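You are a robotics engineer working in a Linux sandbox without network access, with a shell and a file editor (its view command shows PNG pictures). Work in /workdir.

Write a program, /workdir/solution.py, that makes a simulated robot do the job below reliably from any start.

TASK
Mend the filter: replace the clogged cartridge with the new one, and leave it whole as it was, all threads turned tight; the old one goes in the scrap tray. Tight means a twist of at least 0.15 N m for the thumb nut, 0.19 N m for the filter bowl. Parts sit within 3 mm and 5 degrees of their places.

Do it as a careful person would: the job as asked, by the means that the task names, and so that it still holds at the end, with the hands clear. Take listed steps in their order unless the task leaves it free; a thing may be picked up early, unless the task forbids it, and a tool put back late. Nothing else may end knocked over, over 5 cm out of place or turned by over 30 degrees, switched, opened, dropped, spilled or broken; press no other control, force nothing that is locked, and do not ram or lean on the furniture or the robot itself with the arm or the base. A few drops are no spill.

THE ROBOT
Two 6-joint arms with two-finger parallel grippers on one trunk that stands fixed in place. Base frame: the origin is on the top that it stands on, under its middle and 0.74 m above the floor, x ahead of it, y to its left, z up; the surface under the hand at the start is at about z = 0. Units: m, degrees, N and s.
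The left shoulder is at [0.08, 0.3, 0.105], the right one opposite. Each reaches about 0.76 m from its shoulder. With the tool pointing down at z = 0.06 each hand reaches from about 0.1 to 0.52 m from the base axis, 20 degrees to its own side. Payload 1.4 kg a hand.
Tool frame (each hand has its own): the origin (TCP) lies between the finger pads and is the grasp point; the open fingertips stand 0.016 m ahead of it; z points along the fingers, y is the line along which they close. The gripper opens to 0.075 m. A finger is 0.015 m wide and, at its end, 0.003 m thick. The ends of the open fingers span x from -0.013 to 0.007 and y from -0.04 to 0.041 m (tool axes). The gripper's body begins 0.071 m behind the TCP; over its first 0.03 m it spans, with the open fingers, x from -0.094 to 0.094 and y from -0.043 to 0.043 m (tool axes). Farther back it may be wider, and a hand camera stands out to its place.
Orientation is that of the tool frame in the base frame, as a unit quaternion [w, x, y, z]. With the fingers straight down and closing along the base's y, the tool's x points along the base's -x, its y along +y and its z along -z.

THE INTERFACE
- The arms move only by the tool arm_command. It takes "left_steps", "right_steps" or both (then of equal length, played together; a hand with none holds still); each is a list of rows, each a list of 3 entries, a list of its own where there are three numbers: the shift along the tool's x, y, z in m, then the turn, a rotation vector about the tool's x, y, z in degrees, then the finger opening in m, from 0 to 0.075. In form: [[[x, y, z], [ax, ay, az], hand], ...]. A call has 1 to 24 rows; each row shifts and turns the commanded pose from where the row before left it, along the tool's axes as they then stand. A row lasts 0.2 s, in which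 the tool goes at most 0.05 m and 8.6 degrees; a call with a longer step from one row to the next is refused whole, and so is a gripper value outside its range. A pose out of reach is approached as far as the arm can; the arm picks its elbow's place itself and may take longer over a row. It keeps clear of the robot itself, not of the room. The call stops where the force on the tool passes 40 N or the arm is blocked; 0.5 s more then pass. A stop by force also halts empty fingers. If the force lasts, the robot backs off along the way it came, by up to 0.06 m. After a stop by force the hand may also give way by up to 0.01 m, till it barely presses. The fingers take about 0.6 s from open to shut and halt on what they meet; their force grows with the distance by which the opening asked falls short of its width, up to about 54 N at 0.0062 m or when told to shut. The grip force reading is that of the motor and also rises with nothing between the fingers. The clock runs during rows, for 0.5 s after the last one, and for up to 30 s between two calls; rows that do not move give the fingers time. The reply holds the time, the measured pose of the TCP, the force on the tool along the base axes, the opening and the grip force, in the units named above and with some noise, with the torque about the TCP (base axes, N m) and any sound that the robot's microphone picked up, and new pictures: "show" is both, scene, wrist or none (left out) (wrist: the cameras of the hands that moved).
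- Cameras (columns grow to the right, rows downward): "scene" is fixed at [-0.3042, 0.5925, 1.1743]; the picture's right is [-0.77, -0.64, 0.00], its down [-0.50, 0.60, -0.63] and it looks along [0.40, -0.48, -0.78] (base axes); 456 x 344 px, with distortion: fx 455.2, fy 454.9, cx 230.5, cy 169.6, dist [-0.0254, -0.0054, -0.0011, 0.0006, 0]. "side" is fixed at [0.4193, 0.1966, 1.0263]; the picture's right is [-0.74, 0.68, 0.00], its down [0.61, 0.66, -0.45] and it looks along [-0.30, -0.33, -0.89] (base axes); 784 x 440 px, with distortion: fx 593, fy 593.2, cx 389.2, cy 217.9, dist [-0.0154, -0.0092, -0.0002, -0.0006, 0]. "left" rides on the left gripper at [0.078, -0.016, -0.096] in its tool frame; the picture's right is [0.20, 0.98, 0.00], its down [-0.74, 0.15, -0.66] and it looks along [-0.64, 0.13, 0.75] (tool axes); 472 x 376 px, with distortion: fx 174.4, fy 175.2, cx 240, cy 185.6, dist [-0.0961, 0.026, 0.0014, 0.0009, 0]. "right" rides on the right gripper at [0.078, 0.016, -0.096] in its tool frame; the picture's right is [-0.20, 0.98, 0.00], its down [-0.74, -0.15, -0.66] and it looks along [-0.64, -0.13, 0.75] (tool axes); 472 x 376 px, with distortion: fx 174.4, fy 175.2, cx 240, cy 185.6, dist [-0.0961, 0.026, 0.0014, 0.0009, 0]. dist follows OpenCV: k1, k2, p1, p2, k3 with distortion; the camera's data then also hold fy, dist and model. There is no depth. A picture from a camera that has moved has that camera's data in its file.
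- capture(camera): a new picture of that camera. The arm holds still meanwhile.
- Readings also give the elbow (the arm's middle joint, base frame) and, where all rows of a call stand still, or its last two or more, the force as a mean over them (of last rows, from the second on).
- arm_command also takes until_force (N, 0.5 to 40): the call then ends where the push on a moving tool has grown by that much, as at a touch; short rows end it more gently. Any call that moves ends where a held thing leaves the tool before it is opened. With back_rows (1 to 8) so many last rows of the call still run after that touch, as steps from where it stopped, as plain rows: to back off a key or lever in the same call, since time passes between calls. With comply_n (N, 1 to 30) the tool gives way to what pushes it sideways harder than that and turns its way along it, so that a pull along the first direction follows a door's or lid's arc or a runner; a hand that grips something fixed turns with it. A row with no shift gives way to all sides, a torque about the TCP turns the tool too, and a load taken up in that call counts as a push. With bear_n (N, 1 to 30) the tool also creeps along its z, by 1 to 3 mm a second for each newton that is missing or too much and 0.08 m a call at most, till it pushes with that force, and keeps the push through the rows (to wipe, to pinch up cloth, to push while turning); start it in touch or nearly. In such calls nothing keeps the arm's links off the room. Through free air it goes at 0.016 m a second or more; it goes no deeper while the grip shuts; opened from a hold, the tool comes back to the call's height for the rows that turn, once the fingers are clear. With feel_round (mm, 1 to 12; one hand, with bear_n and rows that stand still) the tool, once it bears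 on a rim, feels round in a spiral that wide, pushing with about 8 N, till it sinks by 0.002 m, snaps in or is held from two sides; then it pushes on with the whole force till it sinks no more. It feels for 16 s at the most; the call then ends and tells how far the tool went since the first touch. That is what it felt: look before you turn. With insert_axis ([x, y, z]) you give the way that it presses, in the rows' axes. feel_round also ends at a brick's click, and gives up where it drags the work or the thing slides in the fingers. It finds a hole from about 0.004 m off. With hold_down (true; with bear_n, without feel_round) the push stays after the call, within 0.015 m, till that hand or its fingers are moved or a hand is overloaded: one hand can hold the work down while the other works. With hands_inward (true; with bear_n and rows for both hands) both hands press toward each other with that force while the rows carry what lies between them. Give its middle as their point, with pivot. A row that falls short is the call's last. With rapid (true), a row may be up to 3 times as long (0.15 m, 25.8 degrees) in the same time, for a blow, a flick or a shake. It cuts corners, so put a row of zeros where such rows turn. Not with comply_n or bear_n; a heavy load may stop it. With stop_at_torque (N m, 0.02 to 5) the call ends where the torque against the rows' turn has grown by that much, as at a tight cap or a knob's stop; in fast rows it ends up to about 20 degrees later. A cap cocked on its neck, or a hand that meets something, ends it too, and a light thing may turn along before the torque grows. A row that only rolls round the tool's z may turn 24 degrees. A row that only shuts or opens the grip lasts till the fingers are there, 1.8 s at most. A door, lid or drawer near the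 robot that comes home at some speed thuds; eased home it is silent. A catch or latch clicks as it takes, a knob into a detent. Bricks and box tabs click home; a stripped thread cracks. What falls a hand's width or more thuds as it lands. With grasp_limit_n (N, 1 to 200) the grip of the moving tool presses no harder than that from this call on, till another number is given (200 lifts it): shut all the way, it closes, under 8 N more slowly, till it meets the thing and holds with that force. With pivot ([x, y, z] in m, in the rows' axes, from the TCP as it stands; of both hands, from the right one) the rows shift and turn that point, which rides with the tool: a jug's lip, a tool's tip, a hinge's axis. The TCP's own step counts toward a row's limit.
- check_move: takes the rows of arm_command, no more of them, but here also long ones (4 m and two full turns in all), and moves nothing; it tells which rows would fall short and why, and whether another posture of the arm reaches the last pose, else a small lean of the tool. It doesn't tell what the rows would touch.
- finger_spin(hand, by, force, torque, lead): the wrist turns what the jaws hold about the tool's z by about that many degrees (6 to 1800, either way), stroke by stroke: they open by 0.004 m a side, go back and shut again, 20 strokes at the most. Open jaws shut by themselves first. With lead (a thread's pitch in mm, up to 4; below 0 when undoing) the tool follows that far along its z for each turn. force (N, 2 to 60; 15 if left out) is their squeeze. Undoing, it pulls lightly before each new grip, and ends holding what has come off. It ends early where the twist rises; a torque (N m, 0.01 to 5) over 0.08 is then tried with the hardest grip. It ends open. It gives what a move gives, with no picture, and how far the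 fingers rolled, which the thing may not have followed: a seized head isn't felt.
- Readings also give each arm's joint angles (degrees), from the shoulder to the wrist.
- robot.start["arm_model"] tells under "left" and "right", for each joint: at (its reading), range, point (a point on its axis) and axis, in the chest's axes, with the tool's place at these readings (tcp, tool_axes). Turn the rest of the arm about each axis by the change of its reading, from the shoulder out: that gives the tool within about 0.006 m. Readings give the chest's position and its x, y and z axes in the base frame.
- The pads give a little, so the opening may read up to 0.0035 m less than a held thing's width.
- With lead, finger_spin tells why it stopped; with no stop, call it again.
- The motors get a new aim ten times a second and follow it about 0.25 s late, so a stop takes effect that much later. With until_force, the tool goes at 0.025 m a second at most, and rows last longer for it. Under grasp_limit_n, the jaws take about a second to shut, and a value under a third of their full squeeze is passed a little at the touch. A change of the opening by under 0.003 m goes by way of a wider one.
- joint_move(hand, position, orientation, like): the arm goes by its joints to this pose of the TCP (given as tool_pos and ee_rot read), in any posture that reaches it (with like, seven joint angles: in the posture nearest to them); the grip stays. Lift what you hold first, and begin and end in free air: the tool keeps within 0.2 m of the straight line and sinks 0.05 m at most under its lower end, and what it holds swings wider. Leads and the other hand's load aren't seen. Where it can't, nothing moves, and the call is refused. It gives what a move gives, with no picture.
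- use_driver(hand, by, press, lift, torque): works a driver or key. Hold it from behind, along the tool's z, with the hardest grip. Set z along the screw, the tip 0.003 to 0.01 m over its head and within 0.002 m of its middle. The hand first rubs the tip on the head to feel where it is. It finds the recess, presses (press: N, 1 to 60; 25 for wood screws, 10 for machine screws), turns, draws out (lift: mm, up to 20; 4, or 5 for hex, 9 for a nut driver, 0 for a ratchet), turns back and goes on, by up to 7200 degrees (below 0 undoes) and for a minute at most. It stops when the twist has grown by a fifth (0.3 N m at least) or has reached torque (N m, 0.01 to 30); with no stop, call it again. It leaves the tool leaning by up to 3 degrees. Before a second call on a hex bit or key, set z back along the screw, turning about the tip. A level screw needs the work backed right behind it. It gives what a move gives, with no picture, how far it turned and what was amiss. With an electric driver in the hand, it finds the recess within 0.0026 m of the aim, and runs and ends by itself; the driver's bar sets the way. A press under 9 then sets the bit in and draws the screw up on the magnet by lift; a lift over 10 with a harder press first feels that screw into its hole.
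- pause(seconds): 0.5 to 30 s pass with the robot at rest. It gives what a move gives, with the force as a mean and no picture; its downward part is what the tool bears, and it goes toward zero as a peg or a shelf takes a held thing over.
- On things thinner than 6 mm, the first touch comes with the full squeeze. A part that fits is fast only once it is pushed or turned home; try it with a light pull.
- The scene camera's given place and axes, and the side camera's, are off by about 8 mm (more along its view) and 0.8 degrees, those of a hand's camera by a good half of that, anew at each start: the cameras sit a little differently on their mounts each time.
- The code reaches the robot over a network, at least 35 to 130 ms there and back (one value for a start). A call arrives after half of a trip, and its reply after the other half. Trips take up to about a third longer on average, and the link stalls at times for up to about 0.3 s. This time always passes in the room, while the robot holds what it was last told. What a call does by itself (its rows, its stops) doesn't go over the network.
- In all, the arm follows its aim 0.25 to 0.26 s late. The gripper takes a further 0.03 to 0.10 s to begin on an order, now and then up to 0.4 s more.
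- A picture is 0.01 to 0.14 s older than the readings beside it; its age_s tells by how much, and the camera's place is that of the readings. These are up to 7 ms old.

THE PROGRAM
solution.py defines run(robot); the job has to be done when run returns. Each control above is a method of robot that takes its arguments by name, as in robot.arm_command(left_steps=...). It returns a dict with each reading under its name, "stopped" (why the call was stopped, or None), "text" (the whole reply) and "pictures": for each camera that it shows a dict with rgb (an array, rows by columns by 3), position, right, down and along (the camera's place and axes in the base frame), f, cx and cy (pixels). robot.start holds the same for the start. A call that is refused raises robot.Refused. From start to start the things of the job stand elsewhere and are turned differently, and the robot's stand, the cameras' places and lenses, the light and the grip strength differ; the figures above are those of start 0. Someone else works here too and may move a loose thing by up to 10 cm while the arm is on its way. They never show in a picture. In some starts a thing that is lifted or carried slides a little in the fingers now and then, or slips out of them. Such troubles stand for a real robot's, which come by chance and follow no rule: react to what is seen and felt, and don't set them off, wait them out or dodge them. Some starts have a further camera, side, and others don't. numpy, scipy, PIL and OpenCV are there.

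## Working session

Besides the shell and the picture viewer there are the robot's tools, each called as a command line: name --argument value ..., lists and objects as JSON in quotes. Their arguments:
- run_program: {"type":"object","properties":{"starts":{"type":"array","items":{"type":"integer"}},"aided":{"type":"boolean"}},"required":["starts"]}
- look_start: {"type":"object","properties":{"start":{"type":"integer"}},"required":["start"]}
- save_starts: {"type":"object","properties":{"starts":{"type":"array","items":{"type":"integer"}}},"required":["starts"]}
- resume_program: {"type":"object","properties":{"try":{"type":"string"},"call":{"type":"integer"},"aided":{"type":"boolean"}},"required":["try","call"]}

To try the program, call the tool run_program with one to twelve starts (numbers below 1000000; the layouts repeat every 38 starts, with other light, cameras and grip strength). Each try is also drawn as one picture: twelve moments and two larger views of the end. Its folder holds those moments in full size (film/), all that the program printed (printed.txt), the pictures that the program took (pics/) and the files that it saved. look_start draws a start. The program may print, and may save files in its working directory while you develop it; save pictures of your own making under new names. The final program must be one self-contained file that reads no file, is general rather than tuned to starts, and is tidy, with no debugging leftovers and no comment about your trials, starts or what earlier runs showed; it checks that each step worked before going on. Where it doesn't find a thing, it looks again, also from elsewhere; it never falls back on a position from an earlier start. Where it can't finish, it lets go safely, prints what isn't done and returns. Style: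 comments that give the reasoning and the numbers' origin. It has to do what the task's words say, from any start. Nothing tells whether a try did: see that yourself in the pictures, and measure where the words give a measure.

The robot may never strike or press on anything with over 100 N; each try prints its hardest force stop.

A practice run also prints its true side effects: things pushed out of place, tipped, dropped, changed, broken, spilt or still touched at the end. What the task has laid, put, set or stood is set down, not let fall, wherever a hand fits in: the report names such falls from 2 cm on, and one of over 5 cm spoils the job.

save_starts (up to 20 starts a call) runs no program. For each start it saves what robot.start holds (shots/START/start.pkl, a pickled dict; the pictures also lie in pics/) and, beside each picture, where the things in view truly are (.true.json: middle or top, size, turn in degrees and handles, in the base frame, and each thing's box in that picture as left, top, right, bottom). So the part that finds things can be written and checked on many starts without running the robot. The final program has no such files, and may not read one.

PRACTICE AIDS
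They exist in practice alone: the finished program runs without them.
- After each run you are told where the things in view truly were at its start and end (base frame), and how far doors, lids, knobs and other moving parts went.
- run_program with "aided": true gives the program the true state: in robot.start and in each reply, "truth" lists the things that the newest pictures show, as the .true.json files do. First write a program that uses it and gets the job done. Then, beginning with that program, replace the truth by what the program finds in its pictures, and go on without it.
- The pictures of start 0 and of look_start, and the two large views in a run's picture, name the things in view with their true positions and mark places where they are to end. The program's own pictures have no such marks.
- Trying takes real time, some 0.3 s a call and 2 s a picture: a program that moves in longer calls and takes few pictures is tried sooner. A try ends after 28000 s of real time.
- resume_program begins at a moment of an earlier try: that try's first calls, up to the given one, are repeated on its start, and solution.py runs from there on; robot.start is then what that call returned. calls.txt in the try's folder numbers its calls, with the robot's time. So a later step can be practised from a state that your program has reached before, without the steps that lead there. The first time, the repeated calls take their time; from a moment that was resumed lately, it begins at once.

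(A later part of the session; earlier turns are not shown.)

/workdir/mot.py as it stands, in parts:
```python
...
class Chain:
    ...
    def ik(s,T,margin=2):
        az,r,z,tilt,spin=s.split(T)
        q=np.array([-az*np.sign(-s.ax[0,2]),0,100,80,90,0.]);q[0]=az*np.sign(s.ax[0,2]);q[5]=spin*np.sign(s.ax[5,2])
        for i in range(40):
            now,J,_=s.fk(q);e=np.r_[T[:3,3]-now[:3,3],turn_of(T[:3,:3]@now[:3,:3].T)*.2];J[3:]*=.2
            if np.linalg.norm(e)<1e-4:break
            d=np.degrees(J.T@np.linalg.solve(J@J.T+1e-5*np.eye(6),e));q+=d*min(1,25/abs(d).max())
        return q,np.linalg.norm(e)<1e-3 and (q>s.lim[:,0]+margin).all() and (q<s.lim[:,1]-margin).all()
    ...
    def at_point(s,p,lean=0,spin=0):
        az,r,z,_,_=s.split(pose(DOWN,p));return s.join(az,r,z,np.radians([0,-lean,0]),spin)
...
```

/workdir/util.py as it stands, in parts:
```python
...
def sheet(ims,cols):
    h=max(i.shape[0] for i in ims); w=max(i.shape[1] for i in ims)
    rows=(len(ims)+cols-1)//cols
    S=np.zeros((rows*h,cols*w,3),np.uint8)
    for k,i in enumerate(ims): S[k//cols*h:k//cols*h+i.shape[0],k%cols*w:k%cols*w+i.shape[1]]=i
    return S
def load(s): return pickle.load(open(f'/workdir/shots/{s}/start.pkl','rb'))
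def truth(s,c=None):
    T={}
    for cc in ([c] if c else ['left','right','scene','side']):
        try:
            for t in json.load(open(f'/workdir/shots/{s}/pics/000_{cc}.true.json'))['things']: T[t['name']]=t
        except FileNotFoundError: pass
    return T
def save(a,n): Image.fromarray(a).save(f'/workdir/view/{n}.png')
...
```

View /workdir/view/a.png

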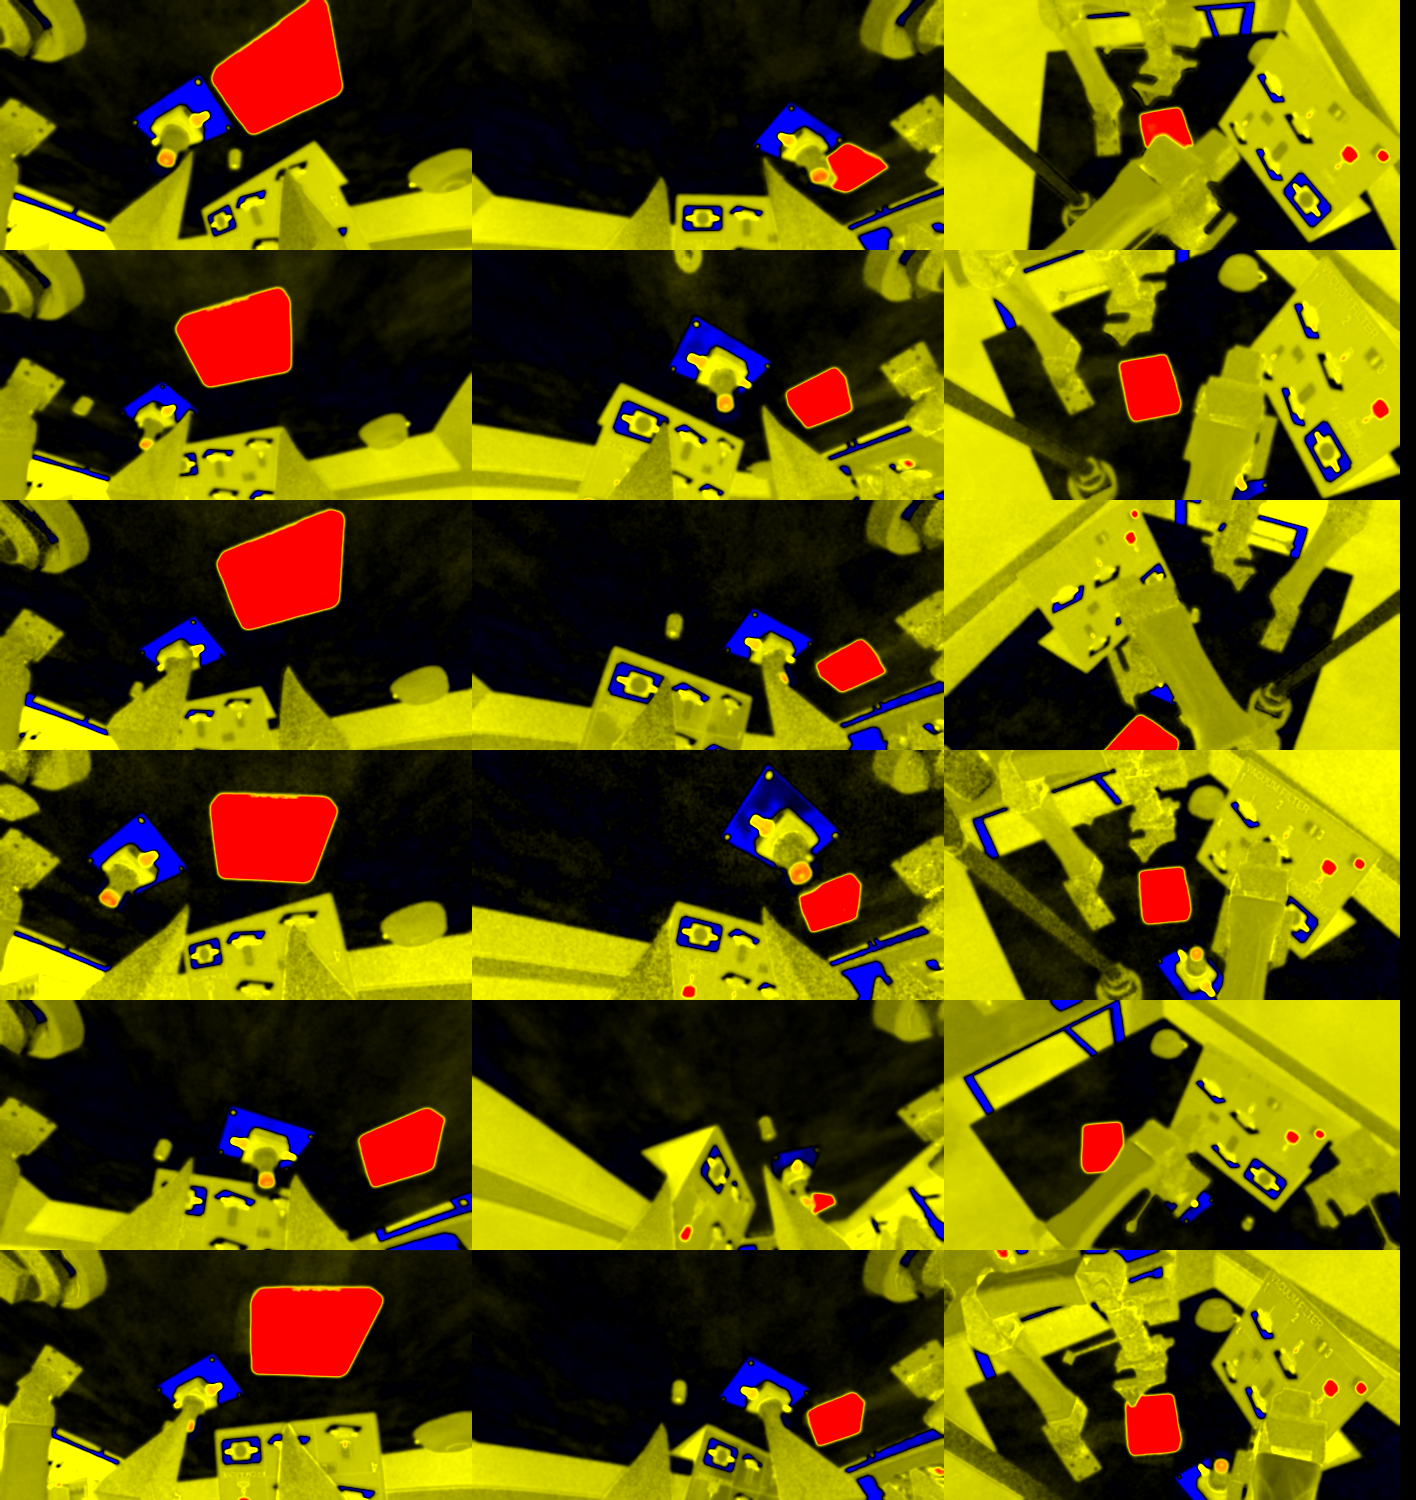

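```bash
cd /workdir && df -h . | tail -1; cat runs/011_start0/solution.py | head -40; cut -c1-230 runs/011_start0/printed.txt | grep -v "^    " | sed -n 1,45p; grep -h -o "stopped.*\|The call.*" runs/0*/printed.txt | sort | uniq -c | head
```

```text
/dev/vda        252G  2.1G   80G   3% /
import sys; sys.path.insert(0,'/workdir')
from dev import *
def run(robot):
    r=robot.pause(seconds=0.5); robot.start.update(r)
    a=H(robot,'right'); a.op=0; N=['thumb nut']
    a.rows([[[0,0,0.003],Z,0]]*4+wait(0)); a.look(N)
    a.rows(roll(180,0,12)); a.look(N)
    a.rows([[[0,0,-0.003],Z,0]]*2+wait(0.04)+roll(-180,0.04))
    for i in range(10):
        dz=a.r['right_tool_pos'][2]-(0.1205-0.0005*i)
        a.rows([[[0,0,dz],Z,0.04]]+wait(0)+roll(180,0,23,0.0005)+wait(0.04)+roll(-180,0.04))
    a.look(N)
    for i in range(6):
        dz=a.r['right_tool_pos'][2]-0.115
        a.rows([[[0,0,dz],Z,0.04]]+wait(0)); big=0
        for k in range(12):
            r=a.rows(roll(15,0)); big=max(big,r['right_ft_torque'][2])
            if big>0.15: a.look(N)
        a.rows(wait(0.04)+roll(-180,0.04)); a.look(N)
        if big>0.3: break
rows t 452.4 p [0.2736, -0.0946, 0.1211] err [-0.3 -0.   5.5] [ 0.3  0.  -0. ] q7 -81.7 F [2.4, 4.4, 6.7] T [-0.12, 0.08, -0.06] op 0.0255 32.3  
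rows t 456.1 p [0.2716, -0.0962, 0.1174] err [-2.3 -1.6  1.8] [-0.1  0.6  1.2] q7 80.1 F [-3.8, -1.5, 0.6] T [0.36, -0.28, 0.06] op 0.0255 32.7  
rows t 459.2 p [0.2734, -0.0954, 0.1181] err [-0.5 -0.8 -3.5] [-0.8  0.5  0. ] q7 -81.6 F [0.3, -0.1, -1.2] T [0.06, 0.0, -0.05] op 0.0395 0.2  
rows t 464.5 p [0.2742, -0.0953, 0.1202] err [ 0.3 -0.7 -3.3] [-0.7  0.4  0. ] q7 -81.7 F [2.9, 2.5, 2.0] T [-0.04, 0.0, -0.07] op 0.0395 0.0  
rows t 469.7 p [0.2734, -0.0955, 0.1192] err [-0.5 -0.9 -3.6] [-0.6  0.5 -0.1] q7 -81.6 F [-1.7, -3.0, -2.8] T [0.0, -0.07, -0.06] op 0.0407 0.0  
rows t 475.0 p [0.2748, -0.0949, 0.1194] err [ 0.9 -0.3 -3.2] [-0.5  0.2 -0.1] q7 -81.7 F [4.1, 3.4, 2.0] T [-0.01, 0.11, -0.11] op 0.0403 0.2  
rows t 480.2 p [0.2747, -0.0953, 0.1178] err [ 0.8 -0.7 -3.9] [-0.6  0.4 -0.1] q7 -81.8 F [1.1, -0.2, 0.1] T [0.1, 0.04, -0.07] op 0.0395 0.1  
rows t 485.4 p [0.2754, -0.096, 0.118] err [ 1.5 -1.4 -3.9] [-0.5  0.3  0. ] q7 -82.1 F [-2.7, -2.1, -0.9] T [-0.01, -0.06, -0.05] op 0.0399 0.0  
rows t 490.7 p [0.2749, -0.0951, 0.1168] err [ 1.  -0.5 -4.6] [-0.4  0.2  0. ] q7 -81.8 F [3.8, 3.6, 2.3] T [-0.05, 0.01, -0.03] op 0.0403 0.0  
rows t 496.0 p [0.2748, -0.0957, 0.1169] err [ 0.9 -1.1 -4.7] [-0.6  0.4  0. ] q7 -81.9 F [-0.4, 0.7, -1.8] T [0.0, -0.03, -0.08] op 0.0403 0.1  
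rows t 501.0 p [0.2745, -0.0948, 0.1159] err [ 0.6 -0.2 -5.3] [-0.6  0.1  0. ] q7 -81.7 F [3.1, 2.7, 0.7] T [0.0, 0.08, -0.09] op 0.0395 0.1  
rows t 506.3 p [0.2739, -0.0954, 0.1164] err [ 0.  -0.8 -4.9] [-0.5  0.2  0. ] q7 -81.7 F [2.8, 2.9, 1.5] T [0.02, 0.03, -0.05] op 0.0403 0.1  
rows t 511.5 p [0.275, -0.0951, 0.114] err [ 1.1 -0.5 -6.4] [-0.3  0.4 -0.1] q7 -81.8 F [3.4, 5.2, 1.6] T [-0.08, 0.0, -0.12] op 0.0395 0.1  
rows t 513.2 p [0.274, -0.0953, 0.1139] err [ 0.1 -0.7 -7.5] [-0.5  0.5  0. ] q7 -81.8 F [-1.1, -2.1, 0.6] T [0.06, -0.1, 0.04] op 0.0281 26.0  
rows t 514.2 p [0.2732, -0.0949, 0.1138] err [-0.7 -0.3 -7.6] [-0.6  0.3  0.6] q7 -67.8 F [-0.5, -1.5, 1.4] T [-0.03, 0.07, 0.09] op 0.0281 26.2  
rows t 515.0 p [0.2731, -0.0965, 0.1136] err [-0.8 -1.9 -7.8] [-0.6  0.6  0.5] q7 -53.9 F [-2.5, -2.7, 0.0] T [0.09, -0.02, 0.09] op 0.0281 26.2  
rows t 515.9 p [0.2726, -0.097, 0.1132] err [-1.3 -2.4 -8.2] [-0.8  0.7  0.5] q7 -40.3 F [-1.1, -3.5, -0.6] T [0.07, 0.01, 0.08] op 0.0281 26.0  
rows t 516.8 p [0.2721, -0.097, 0.1129] err [-1.8 -2.4 -8.5] [-1.   1.1  0.5] q7 -26.9 F [-5.1, -6.6, 0.4] T [0.08, -0.04, 0.07] op 0.0281 26.4  
rows t 517.6 p [0.2715, -0.0963, 0.1124] err [-2.4 -1.7 -9. ] [-1.   0.6  0.6] q7 -13.6 F [-3.8, -4.3, -0.4] T [0.09, 0.04, 0.08] op 0.0281 26.1  
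rows t 518.5 p [0.2718, -0.0967, 0.1125] err [-2.1 -2.1 -8.9] [-0.8  0.9  0.6] q7 -0.6 F [1.6, 3.0, -0.1] T [0.04, 0.03, 0.11] op 0.0281 26.0  
rows t 519.3 p [0.2714, -0.0966, 0.1129] err [-2.5 -2.  -8.5] [-1.1  1.1  0.7] q7 12.5 F [2.2, 2.6, -0.3] T [-0.04, 0.01, 0.03] op 0.0281 25.7  
rows t 520.6 p [0.2713, -0.0965, 0.113] err [-2.6 -1.9 -8.4] [-1.2  1.   1.1] q7 25.2 F [1.7, 3.0, -0.4] T [-0.18, 0.12, 0.1] op 0.0258 30.2  
rows t 521.4 p [0.27, -0.0961, 0.1128] err [-3.9 -1.5 -8.6] [-1.   1.3  1.5] q7 38.4 F [-2.6, -5.8, 0.8] T [0.47, 0.06, 0.12] op 0.0258 30.0  
rows t 522.2 p [0.271, -0.0963, 0.113] err [-2.9 -1.7 -8.4] [-0.8  1.4  1.6] q7 51.6 F [-0.5, -0.2, -0.5] T [0.55, -0.13, 0.12] op 0.0258 30.9  
rows t 523.1 p [0.2708, -0.0961, 0.1133] err [-3.1 -1.5 -8.1] [-0.7  1.5  1.6] q7 65.5 F [0.0, 0.0, 0.2] T [0.54, -0.29, 0.13] op 0.0258 30.6  
rows t 523.9 p [0.2706, -0.0957, 0.1133] err [-3.3 -1.1 -8.1] [-0.5  1.1  1.5] q7 80.1 F [1.3, 0.4, 0.5] T [0.5, -0.33, 0.09] op 0.0258 30.7  
rows t 526.5 p [0.2748, -0.096, 0.1155] err [ 0.9 -1.4 -5.9] [-0.5  0.5  0. ] q7 -81.9 F [-0.9, -1.5, -1.3] T [0.01, -0.07, -0.03] op 0.0399 0.1  
rows t 528.5 p [0.2743, -0.0954, 0.1151] err [ 0.4 -0.8 -5.8] [-0.5  0.1 -0.1] q7 -81.6 F [0.4, -0.4, 0.9] T [0.29, -0.25, 0.02] op 0.0262 26.4  
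rows t 529.3 p [0.274, -0.0962, 0.1146] err [ 0.1 -1.6 -6.3] [-0.6 -0.2  0.6] q7 -67.7 F [0.6, -1.8, 0.6] T [0.3, -0.18, 0.11] op 0.0262 26.4  
rows t 530.1 p [0.2734, -0.0987, 0.1142] err [-0.5 -4.1 -6.7] [-1.   0.3  0.3] q7 -53.8 F [-4.2, -4.9, -0.1] T [0.21, -0.38, 0.07] op 0.0262 26.0  
rows t 531.0 p [0.2722, -0.0997, 0.1139] err [-1.7 -5.1 -7. ] [-1.5  0.3  0.7] q7 -40.2 F [-4.6, -6.1, -4.8] T [0.1, -0.34, 0.08] op 0.0262 25.8  
rows t 532.3 p [0.2712, -0.0994, 0.1135] err [-2.7 -4.8 -7.4] [-1.6  0.3  0.6] q7 -26.6 F [-3.4, -3.3, 0.5] T [0.02, -0.29, 0.07] op 0.0262 31.8  
rows t 533.1 p [0.2702, -0.0997, 0.1133] err [-3.7 -5.1 -7.6] [-1.8  0.7  1.1] q7 -13.9 F [-4.6, -4.9, 0.1] T [0.04, -0.08, 0.02] op 0.0258 31.3  
rows t 534.0 p [0.2688, -0.0991, 0.113] err [-5.1 -4.5 -7.9] [-1.7  1.3  1.1] q7 -0.8 F [-6.3, -3.8, -0.7] T [-0.22, -0.36, 0.16] op 0.0258 29.4  
rows t 534.9 p [0.2681, -0.0987, 0.1129] err [-5.8 -4.1 -8. ] [-1.9  1.6  1.2] q7 12.3 F [-5.5, -4.8, 0.0] T [0.13, -0.07, 0.1] op 0.0255 27.8  
rows t 536.0 p [0.2678, -0.0977, 0.1126] err [-6.1 -3.1 -8.3] [-1.5  1.9  1.2] q7 25.3 F [-1.8, -2.6, 0.9] T [0.44, 0.04, 0.12] op 0.0255 28.5  
rows t 537.0 p [0.2676, -0.0964, 0.1129] err [-6.3 -1.8 -8. ] [-0.9  2.2  1. ] q7 38.5 F [2.4, 2.8, 1.2] T [0.14, -0.07, 0.09] op 0.0255 28.4  
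rows t 537.9 p [0.2672, -0.0957, 0.1124] err [-6.7 -1.1 -8.5] [-0.6  2.2  1.6] q7 51.8 F [-5.3, -4.2, 0.3] T [0.61, -0.07, 0.13] op 0.0255 28.1  
rows t 538.9 p [0.2683, -0.0945, 0.1127] err [-5.6  0.1 -8.2] [-0.1  1.8  1.6] q7 65.5 F [2.5, 1.9, 0.3] T [0.52, -0.06, 0.17] op 0.0255 28.7  
rows t 539.8 p [0.2685, -0.0935, 0.1132] err [-5.4  1.1 -7.7] [-0.2  1.7  2. ] q7 79.9 F [2.3, 2.5, -0.2] T [0.52, -0.31, 0.17] op 0.0258 29.3  
rows t 542.5 p [0.2738, -0.0954, 0.115] err [-0.1 -0.8 -5.9] [-0.6  0.3 -0.1] q7 -81.5 F [2.4, 2.8, 1.2] T [0.02, 0.01, -0.06] op 0.0395 0.0  
rows t 544.3 p [0.2747, -0.0959, 0.1153] err [ 0.8 -1.3 -5.6] [-0.3  0.1 -0.1] q7 -81.7 F [0.9, 2.2, 2.9] T [0.33, -0.22, -0.02] op 0.0258 26.5  
rows t 545.1 p [0.2733, -0.0972, 0.115] err [-0.6 -2.6 -5.9] [-0.6  0.1  0.6] q7 -68.0 F [-4.8, -7.0, 0.6] T [0.27, -0.28, 0.13] op 0.0258 26.5  
rows t 545.9 p [0.2728, -0.0975, 0.115] err [-1.1 -2.9 -5.9] [-1.3 -0.   1.1] q7 -54.1 F [-3.6, -6.9, 0.4] T [0.19, -0.22, 0.18] op 0.0258 26.8  
rows t 546.9 p [0.2722, -0.0984, 0.1145] err [-1.7 -3.8 -6.4] [-1.2  0.3  1.5] q7 -41.0 F [-5.5, -4.9, -1.0] T [0.11, -0.32, 0.22] op 0.0258 26.6  
      1 stopped in row 1 (right hand): the held thing left the tool; the commanded pose is now the measured one ['stopped in row 1 (right hand): the held thing left the tool; the commanded pose is now the measured one']
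      1 stopped in row 2 (right hand): the force on the tool changed by as much as was asked; the commanded pose now lies on the row's line, as far along as the tool got ["stopped in row 2 (right hand): the force on the tool changed by as much as was asked; the commanded pose now lies on the row's line, as far along as the tool got"]
      2 stopped in row 6 (right hand): the force on the tool changed by as much as was asked; the commanded pose now lies on the row's line, as far along as the tool got ["stopped in row 6 (right hand): the force on the tool changed by as much as was asked; the commanded pose now lies on the row's line, as far along as the tool got"]
      1 stopped', 'text', 'clock', 'left_tool_pos', 'left_ee_rot', 'left_contact_force', 'left_ft_torque', 'left_opening', 'left_grip_force', 'left_joint angles', 'left_elbow', 'right_tool_pos', 'right_ee_rot', 'right_contact_force', 'right_ft_torque', 'right_opening', 'right_grip_force', 'right_joint angles', 'right_elbow', "right joints allow a turn about the tool's z of", 'chest position', 'chest axes', 'truth', 'pictures'])
      2 stopped: the arm has no room for the strokes']
```

```bash
cd /workdir && python -c "
import pickle,glob,numpy as np
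np.set_printoptions(suppress=True,precision=1,linewidth=200)
S=set()
for d in sorted(glob.glob('runs/0*_start0')):
    try: L=pickle.load(open(d+'/log.pkl','rb'))
    except Exception as e: continue
    for tag,p,R,r in L:
        if r.get('stopped'): S.add(r['stopped'][:250])
print(*S,sep='\n')
from mot import *
st,L=pickle.load(open('runs/014_start4/log.pkl','rb'));print(Chain(st,'left').lim,Chain(st,'right').lim)
print(L[5][3]['text']); print(L[5][3].keys())
E=np.array([(np.array(r[sd+'_tool_pos'])-T[:3,3])*1000 for s in glob.glob('runs/014*') for sd,tag,T,r in pickle.load(open(s+'/log.pkl','rb'))[1] if T is not None]);print(E.mean(0),E.std(0),E.min(0),E.max(0))
from util import truth
print(sorted(round(min(np.hypot(t[0]-.06,t[1]-y) for y in(.3,-.3)),3) for t in [truth(s)['filter bowl']['centre'] for s in range(38) if 'filter bowl' in truth(s)]))
"
```

```text
the arm has no room for the strokes
stopped in row 6 (right hand): the force on the tool changed by as much as was asked; the commanded pose now lies on the row's line, as far along as the tool got
stopped in row 2 (right hand): the force on the tool changed by as much as was asked; the commanded pose now lies on the row's line, as far along as the tool got
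stopped in row 1 (right hand): the held thing left the tool; the commanded pose is now the measured one
[[-148.  173.]
 [ -88.  118.]
 [   2.  175.]
 [ -88.   88.]
 [   2.  178.]
 [-118.  118.]] [[-148.  173.]
 [ -88.  118.]
 [   2.  175.]
 [ -88.   88.]
 [   2.  178.]
 [-118.  118.]]
clock: 9.5
left_tool_pos: [0.1924, 0.1901, 0.2206]
left_ee_rot: [0.129, 0.333, 0.933, -0.048]
left_contact_force: [0.9, -0.8, -0.1]
left_ft_torque: [-0.06, -0.05, 0.05]
left_opening: 0.075
left_grip_force: 0.0
left_joint angles: [39.5, -21.4, 0.0, 98.5, 87.1, 89.9, 0.2]
left_elbow: [0.0009, 0.3489, 0.3509]
right_tool_pos: [0.1922, -0.1893, 0.22]
right_ee_rot: [0.123, -0.337, 0.932, 0.046]
right_contact_force: [1.1, 0.9, 0.8]
right_ft_torque: [0.04, -0.02, -0.02]
right_opening: 0.075
right_grip_force: 0.1
right_joint angles: [39.8, -20.8, 0.0, 98.3, 87.5, 89.8, 0.1]
right_elbow: [0.003, -0.3469, 0.352]
right joints allow a turn about the tool's z of: [40.0, -40.0]
chest position: [0.0, 0.0, 0.105]
chest axes: [[1.0, 0.0, 0.0], [0.0, 1.0, 0.0], [0.0, 0.0, 1.0]]
dict_keys(['stopped', 'text', 'clock', 'left_tool_pos', 'left_ee_rot', 'left_contact_force', 'left_ft_torque', 'left_opening', 'left_grip_force', 'left_joint angles', 'left_elbow', 'right_tool_pos', 'right_ee_rot', 'right_contact_force', 'right_ft_torque', 'right_opening', 'right_grip_force', 'right_joint angles', 'right_elbow', "right joints allow a turn about the tool's z of", 'chest position', 'chest axes', 'truth', 'pictures'])
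[ 0.4 -0.1 -0.3] [1.1 1.1 1.2] [-3.2 -3.  -4. ] [3.5 2.8 3.2]
[np.float64(0.233), np.float64(0.256), np.float64(0.273), np.float64(0.273), np.float64(0.29), np.float64(0.29), np.float64(0.29), np.float64(0.29), np.float64(0.29), np.float64(0.29), np.float64(0.297), np.float64(0.297), np.float64(0.297), np.float64(0.297), np.float64(0.297), np.float64(0.297), np.float64(0.305), np.float64(0.305), np.float64(0.305), np.float64(0.305), np.float64(0.305), np.float64(0.305), np.float64(0.326), np.float64(0.326), np.float64(0.326), np.float64(0.34), np.float64(0.366), np.float64(0.366), np.float64(0.366), np.float64(0.366), np.float64(0.366), np.float64(0.366), np.float64(0.366), np.float64(0.366), np.float64(0.366), np.float64(0.366), np.float64(0.366), np.float64(0.366)]
```

```bash
cd /workdir && python -c "
from mot import *; from util import *
np.set_printoptions(suppress=True,precision=1,linewidth=200)
c=Chain(load(4),'right')
for r in(.233,.3,.34,.366,.41):
  for z in(.1,.115,.125,.14,.17):
    print(r,z,np.array([c.ik(c.at_point([.06+r,-.3,z],0,sp))[0][3] for sp in(0,30,60,90,115)]),'lean10',c.ik(c.at_point([.06+r,-.3,z],10,0))[0])
T=[truth(s) for s in range(38)]
for s,t in enumerate(T):
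    g=lambda n:np.array(t[n]['centre'][:2]) if n in t else np.full(2,np.nan)
    f,ca,tr=g('filter bowl'),g('cartridge'),g('scrap tray');B=np.array([[.06,.3],[.06,-.3]])
    print(s,f*100,ca*100,tr*100,'rf',np.linalg.norm(B-f,axis=1)*100,'rc',np.linalg.norm(B-ca,axis=1)*100,'rt',np.linalg.norm(B-tr,axis=1)*100,'c-f %.0f'%(np.linalg.norm(ca-f)*100))
"
```

```text
0.233 0.1 [69.7 69.7 69.8 70.2 70.9] lean10 [ -0.   -8.  116.8  61.2  90.   -0. ]
0.233 0.115 [73.1 73.1 73.2 73.6 74.4] lean10 [ -0.   -8.2 113.5  64.6  90.   -0. ]
0.233 0.125 [75.4 75.4 75.5 75.9 76.7] lean10 [ -0.   -8.2 111.3  66.9  90.   -0. ]
0.233 0.14 [78.8 78.8 78.9 79.3 80. ] lean10 [ -0.   -8.1 107.8  70.3  90.   -0. ]
0.233 0.17 [85.7 85.7 85.7 86.1 86.8] lean10 [ -0.   -7.2 100.2  77.1  90.   -0. ]
0.3 0.1 [72.  71.7 70.9 70.2 69.8] lean10 [ -0.    6.6 102.4  61.   90.   -0. ]
0.3 0.115 [75.4 75.1 74.3 73.5 73.2] lean10 [-0.   6.4 99.2 64.4 90.  -0. ]
0.3 0.125 [77.7 77.3 76.6 75.8 75.4] lean10 [-0.   6.4 96.9 66.7 90.  -0. ]
0.3 0.14 [81.1 80.8 80.  79.2 78.9] lean10 [-0.   6.5 93.4 70.1 90.  -0. ]
0.3 0.17 [88.3 88.  87.1 86.2 85.8] lean10 [-0.   7.4 85.6 77.1 90.  -0. ]
0.34 0.1 [75.4 74.8 73.5 71.9 70.9] lean10 [-0.  15.3 91.9 62.7 90.  -0. ]
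0.34 0.115 [78.8 78.2 76.9 75.3 74.3] lean10 [-0.  15.2 88.7 66.1 90.  -0. ]
0.34 0.125 [81.1 80.6 79.2 77.6 76.6] lean10 [-0.  15.2 86.3 68.4 90.  -0. ]
0.34 0.14 [84.8 84.2 82.7 81.  80. ] lean10 [-0.  15.5 82.6 71.9 90.  -0. ]
0.34 0.17 [92.6 91.9 90.1 88.3 87.1] lean10 [-0.  16.7 74.2 79.1 90.  -0. ]
0.366 0.1 [78.5 77.8 76.  73.9 72.4] lean10 [-0.  21.2 84.1 64.7 90.  -0. ]
0.366 0.115 [82.1 81.3 79.4 77.3 75.8] lean10 [-0.  21.2 80.7 68.1 90.  -0. ]
0.366 0.125 [84.6 83.8 81.8 79.6 78. ] lean10 [-0.  21.3 78.3 70.4 90.  -0. ]
0.366 0.14 [88.5 87.6 85.5 83.1 81.5] lean10 [-0.  21.7 74.3 74.  90.  -0. ]
0.366 0.17 [97.5 96.3 93.5 90.6 88.8] lean10 [-0.  23.3 65.1 81.6 90.  -0. ]
0.41 0.1 [87.3 85.8 82.5 78.9 76.4] lean10 [-0.  32.  68.3 69.7 90.  -0. ]
0.41 0.115 [91.9 90.2 86.4 82.5 79.9] lean10 [-0.  32.3 64.3 73.3 90.  -0. ]
0.41 0.125 [95.5 93.4 89.2 85.  82.3] lean10 [-0.  32.7 61.4 75.9 90.  -0. ]
0.41 0.14 [103.   99.4  93.8  89.   86. ] lean10 [-0.  33.7 56.4 79.9 90.  -0. ]
0.41 0.17 [118.3 111.1 107.2  98.1  94.1] lean10 [-0.  37.2 43.5 89.3 90.  -0. ]
0 [ 27. -10.] [ 23.5 -31.7] [15.9  6.1] rf [45.2 29. ] rc [64.1 17.6] rt [25.9 37.4] c-f 22
1 [22.  5.] [33.7 10.6] [22.1 24.2] rf [29.7 38.5] rc [33.8 49.1] rt [17.1 56.5] c-f 13
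2 [ 27. -10.] [ 14.7 -22.6] [22.4 16.8] rf [45.2 29. ] rc [53.3 11.4] rt [21.1 49.6] c-f 18
3 [22. -5.] [ 23.6 -21.1] [24.4 18.6] rf [38.5 29.7] rc [54.  19.7] rt [21.6 52. ] c-f 16
4 [27.  0.] [ 30.  -20.7] [22.5 25.2] rf [36.6 36.6] rc [56.1 25.7] rt [17.2 57.6] c-f 21
5 [17. -5.] [  2.2 -12.1] [23.3 19.5] rf [36.7 27.3] rc [42.3 18.3] rt [20.2 52.4] c-f 16
6 [33.2 16.3] [24.2 -2.8] [46.7 41. ] rf [30.5 53.7] rc [37.5 32.7] rt [42.2 81.8] c-f 21
7 [27.  0.] [ 14.2 -19.4] [25.  20.5] rf [36.6 36.6] rc [50.1 13.4] rt [21.2 54. ] c-f 23
8 [27.  0.] [ 32.6 -22.5] [34.9 19.7] rf [36.6 36.6] rc [58.9 27.6] rt [30.7 57.5] c-f 23
9 [27.  0.] [ 33.1 -17.6] [25.2 23.9] rf [36.6 36.6] rc [54.8 29.8] rt [20.1 57.2] c-f 19
10 [33.2 16.3] [16.8 10.6] [40.3 36.9] rf [30.5 53.7] rc [22.2 42. ] rt [35.  75.2] c-f 17
11 [27.  0.] [ 35.2 -16.3] [28.1 20.5] rf [36.6 36.6] rc [54.7 32.3] rt [24.1 55.1] c-f 18
12 [33.2 16.3] [27.1  2.1] [45.8 41.8] rf [30.5 53.7] rc [35.  38.4] rt [41.5 82.1] c-f 15
13 [27.  0.] [ 24.4 -18.8] [24.1 27.9] rf [36.6 36.6] rc [52.2 21.5] rt [18.2 60.7] c-f 19
14 [22. -5.] [ 32.1 -24.4] [17.7 14.5] rf [38.5 29.7] rc [60.3 26.7] rt [19.4 46. ] c-f 22
15 [27.  0.] [ 26.9 -13. ] [22.  22.8] rf [36.6 36.6] rc [47.8 26.9] rt [17.5 55.2] c-f 13
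16 [ 27. -10.] [ 24.1 -30.5] [19.  11.7] rf [45.2 29. ] rc [63.1 18.1] rt [22.4 43.7] c-f 21
17 [22. -5.] [ 27.2 -22.4] [23.1 21.6] rf [38.5 29.7] rc [56.5 22.5] rt [19.1 54.4] c-f 18
18 [33.2 16.3] [19.   7.6] [42.2 39.4] rf [30.5 53.7] rc [25.9 39.8] rt [37.4 78.3] c-f 17
19 [22.  0.] [ 18.7 -18.4] [30.5 20.1] rf [34. 34.] rc [50.  17.2] rt [26.4 55.8] c-f 19
20 [27. -5.] [ 34.1 -18.3] [13.9 11. ] rf [40.8 32.6] rc [55.9 30.4] rt [20.6 41.8] c-f 15
21 [22. 10.] [31.   9.2] [22.5 36.7] rf [25.6 43.1] rc [32.5 46.5] rt [17.8 68.7] c-f 9
22 [ 27. -10.] [ 29.8 -38.2] [21.2 18.2] rf [45.2 29. ] rc [72.2 25.2] rt [19.2 50.5] c-f 28
23 [27.  0.] [ 24.2 -24.1] [24.9 25.4] rf [36.6 36.6] rc [57.1 19.1] rt [19.5 58.5] c-f 24
24 [33.2 16.3] [22.8  4.7] [42.6 40.7] rf [30.5 53.7] rc [30.4 38.6] rt [38.1 79.6] c-f 16
25 [ 27. -10.] [ 13.4 -20.9] [19.9 11.4] rf [45.2 29. ] rc [51.4 11.7] rt [23.2 43.7] c-f 17
26 [27.  0.] [19.1 -8.6] [25.6 23.8] rf [36.6 36.6] rc [40.8 25.1] rt [20.6 57.3] c-f 12
27 [22. -5.] [ 19.8 -20.7] [21.8 16.4] rf [38.5 29.7] rc [52.5 16.6] rt [20.8 49. ] c-f 16
28 [27.  0.] [ 12.1 -13.4] [30.7 18.5] rf [36.6 36.6] rc [43.8 17.7] rt [27.2 54.4] c-f 20
29 [ 27. -10.] [ 25.5 -24.1] [22.9 16.9] rf [45.2 29. ] rc [57.5 20.4] rt [21.4 49.9] c-f 14
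30 [27.  5.] [ 26.6 -19.1] [25.4 31. ] rf [32.6 40.8] rc [53.2 23.3] rt [19.4 64. ] c-f 24
31 [17.  5.] [ 22.7 -10.2] [25.  32.2] rf [27.3 36.7] rc [43.5 25.9] rt [19.1 65. ] c-f 16
32 [27. -5.] [ 26.2 -19.1] [22.5 13.2] rf [40.8 32.6] rc [53.1 23. ] rt [23.5 46.2] c-f 14
33 [27.  0.] [ 14.  -17.7] [37.7 23. ] rf [36.6 36.6] rc [48.4 14.7] rt [32.5 61.8] c-f 22
34 [27.  0.] [ 14.9 -12.4] [24.3 20.8] rf [36.6 36.6] rc [43.3 19.7] rt [20.5 54. ] c-f 17
35 [22.  5.] [35.5  4.7] [31.4 22.4] rf [29.7 38.5] rc [38.9 45.5] rt [26.5 58.2] c-f 14
36 [ 27. -20.] [ 34.9 -35.3] [17.   6.4] rf [54.2 23.3] rc [71.4 29.4] rt [26. 38.] c-f 17
37 [33.2 16.3] [21.6 -0.4] [38.1 40.5] rf [30.5 53.7] rc [34.2 33.5] rt [33.8 77.5] c-f 20
```

```bash
cd /workdir && cat > col2.py <<'EOF'
from vis import *; from util import *
ims=[]
for d,i in(('012',3),('012',5),('007',13),('008',53),('009',1),('009',3),('009',35),('008',44)):
    L=pickle.load(open(f'runs/{d}_start0/log.pkl','rb'));c=L[i][3]['pictures']['right']
    Lg=np.log(cv2.GaussianBlur(c['rgb'].astype(np.float32),(0,0),1)+6)
    m=np.median(Lg[10:150,120:360].reshape(-1,3),0);print(np.exp(m),m[0]-m[2]);Lg-=m;u=Lg[...,0]-Lg[...,2]
    U=cv2.applyColorMap(np.uint8(np.clip(u/.3,0,1)*255),cv2.COLORMAP_VIRIDIS)[...,::-1]
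    for im in(c['rgb'],U): ims.append(cv2.resize(im[30:190,130:350],None,fx=2,fy=2,interpolation=cv2.INTER_CUBIC))
save(sheet(ims,4),'a')
st,L=pickle.load(open('runs/014_start4/log.pkl','rb'))
for sd,tag,T,r in L:
    if sd=='left' and r.get('pictures'):
        Lg=np.log(r['pictures'][sd]['rgb'][5:60,100:370].reshape(-1,3)+6.);print(np.exp(np.median(Lg,0)).round(),np.median(Lg[:,0]-Lg[:,2]).round(3))
EOF
python col2.py
```

```text
[130.82947 145.3678  151.0014 ] -0.14339447
[121.60875 134.96146 140.33517] -0.14322472
[125.18493 140.13269 146.1238 ] -0.15466213
[103.43611 113.10955 117.99895] -0.1317215
[104.17373  114.96497  119.765396] -0.13947487
[ 96.70959 106.13704 110.13563] -0.13000011
[106.623184 116.93271  121.83674 ] -0.13338089
[111.34475 123.12451 128.24677] -0.141325
[120. 126. 139.] -0.185
[118. 125. 138.] -0.194
[116. 129. 145.] -0.204
[120. 133. 146.] -0.194
[109. 122. 134.] -0.208
[110. 123. 137.] -0.204
[124. 137. 151.] -0.202
[124. 136. 150.] -0.194
[108. 120. 133.] -0.221
[120. 125. 138.] -0.173
[116.  89.  92.] 0.013
[119. 101. 111.] -0.141
[103. 112. 123.] -0.172
[103. 113. 125.] -0.171
```

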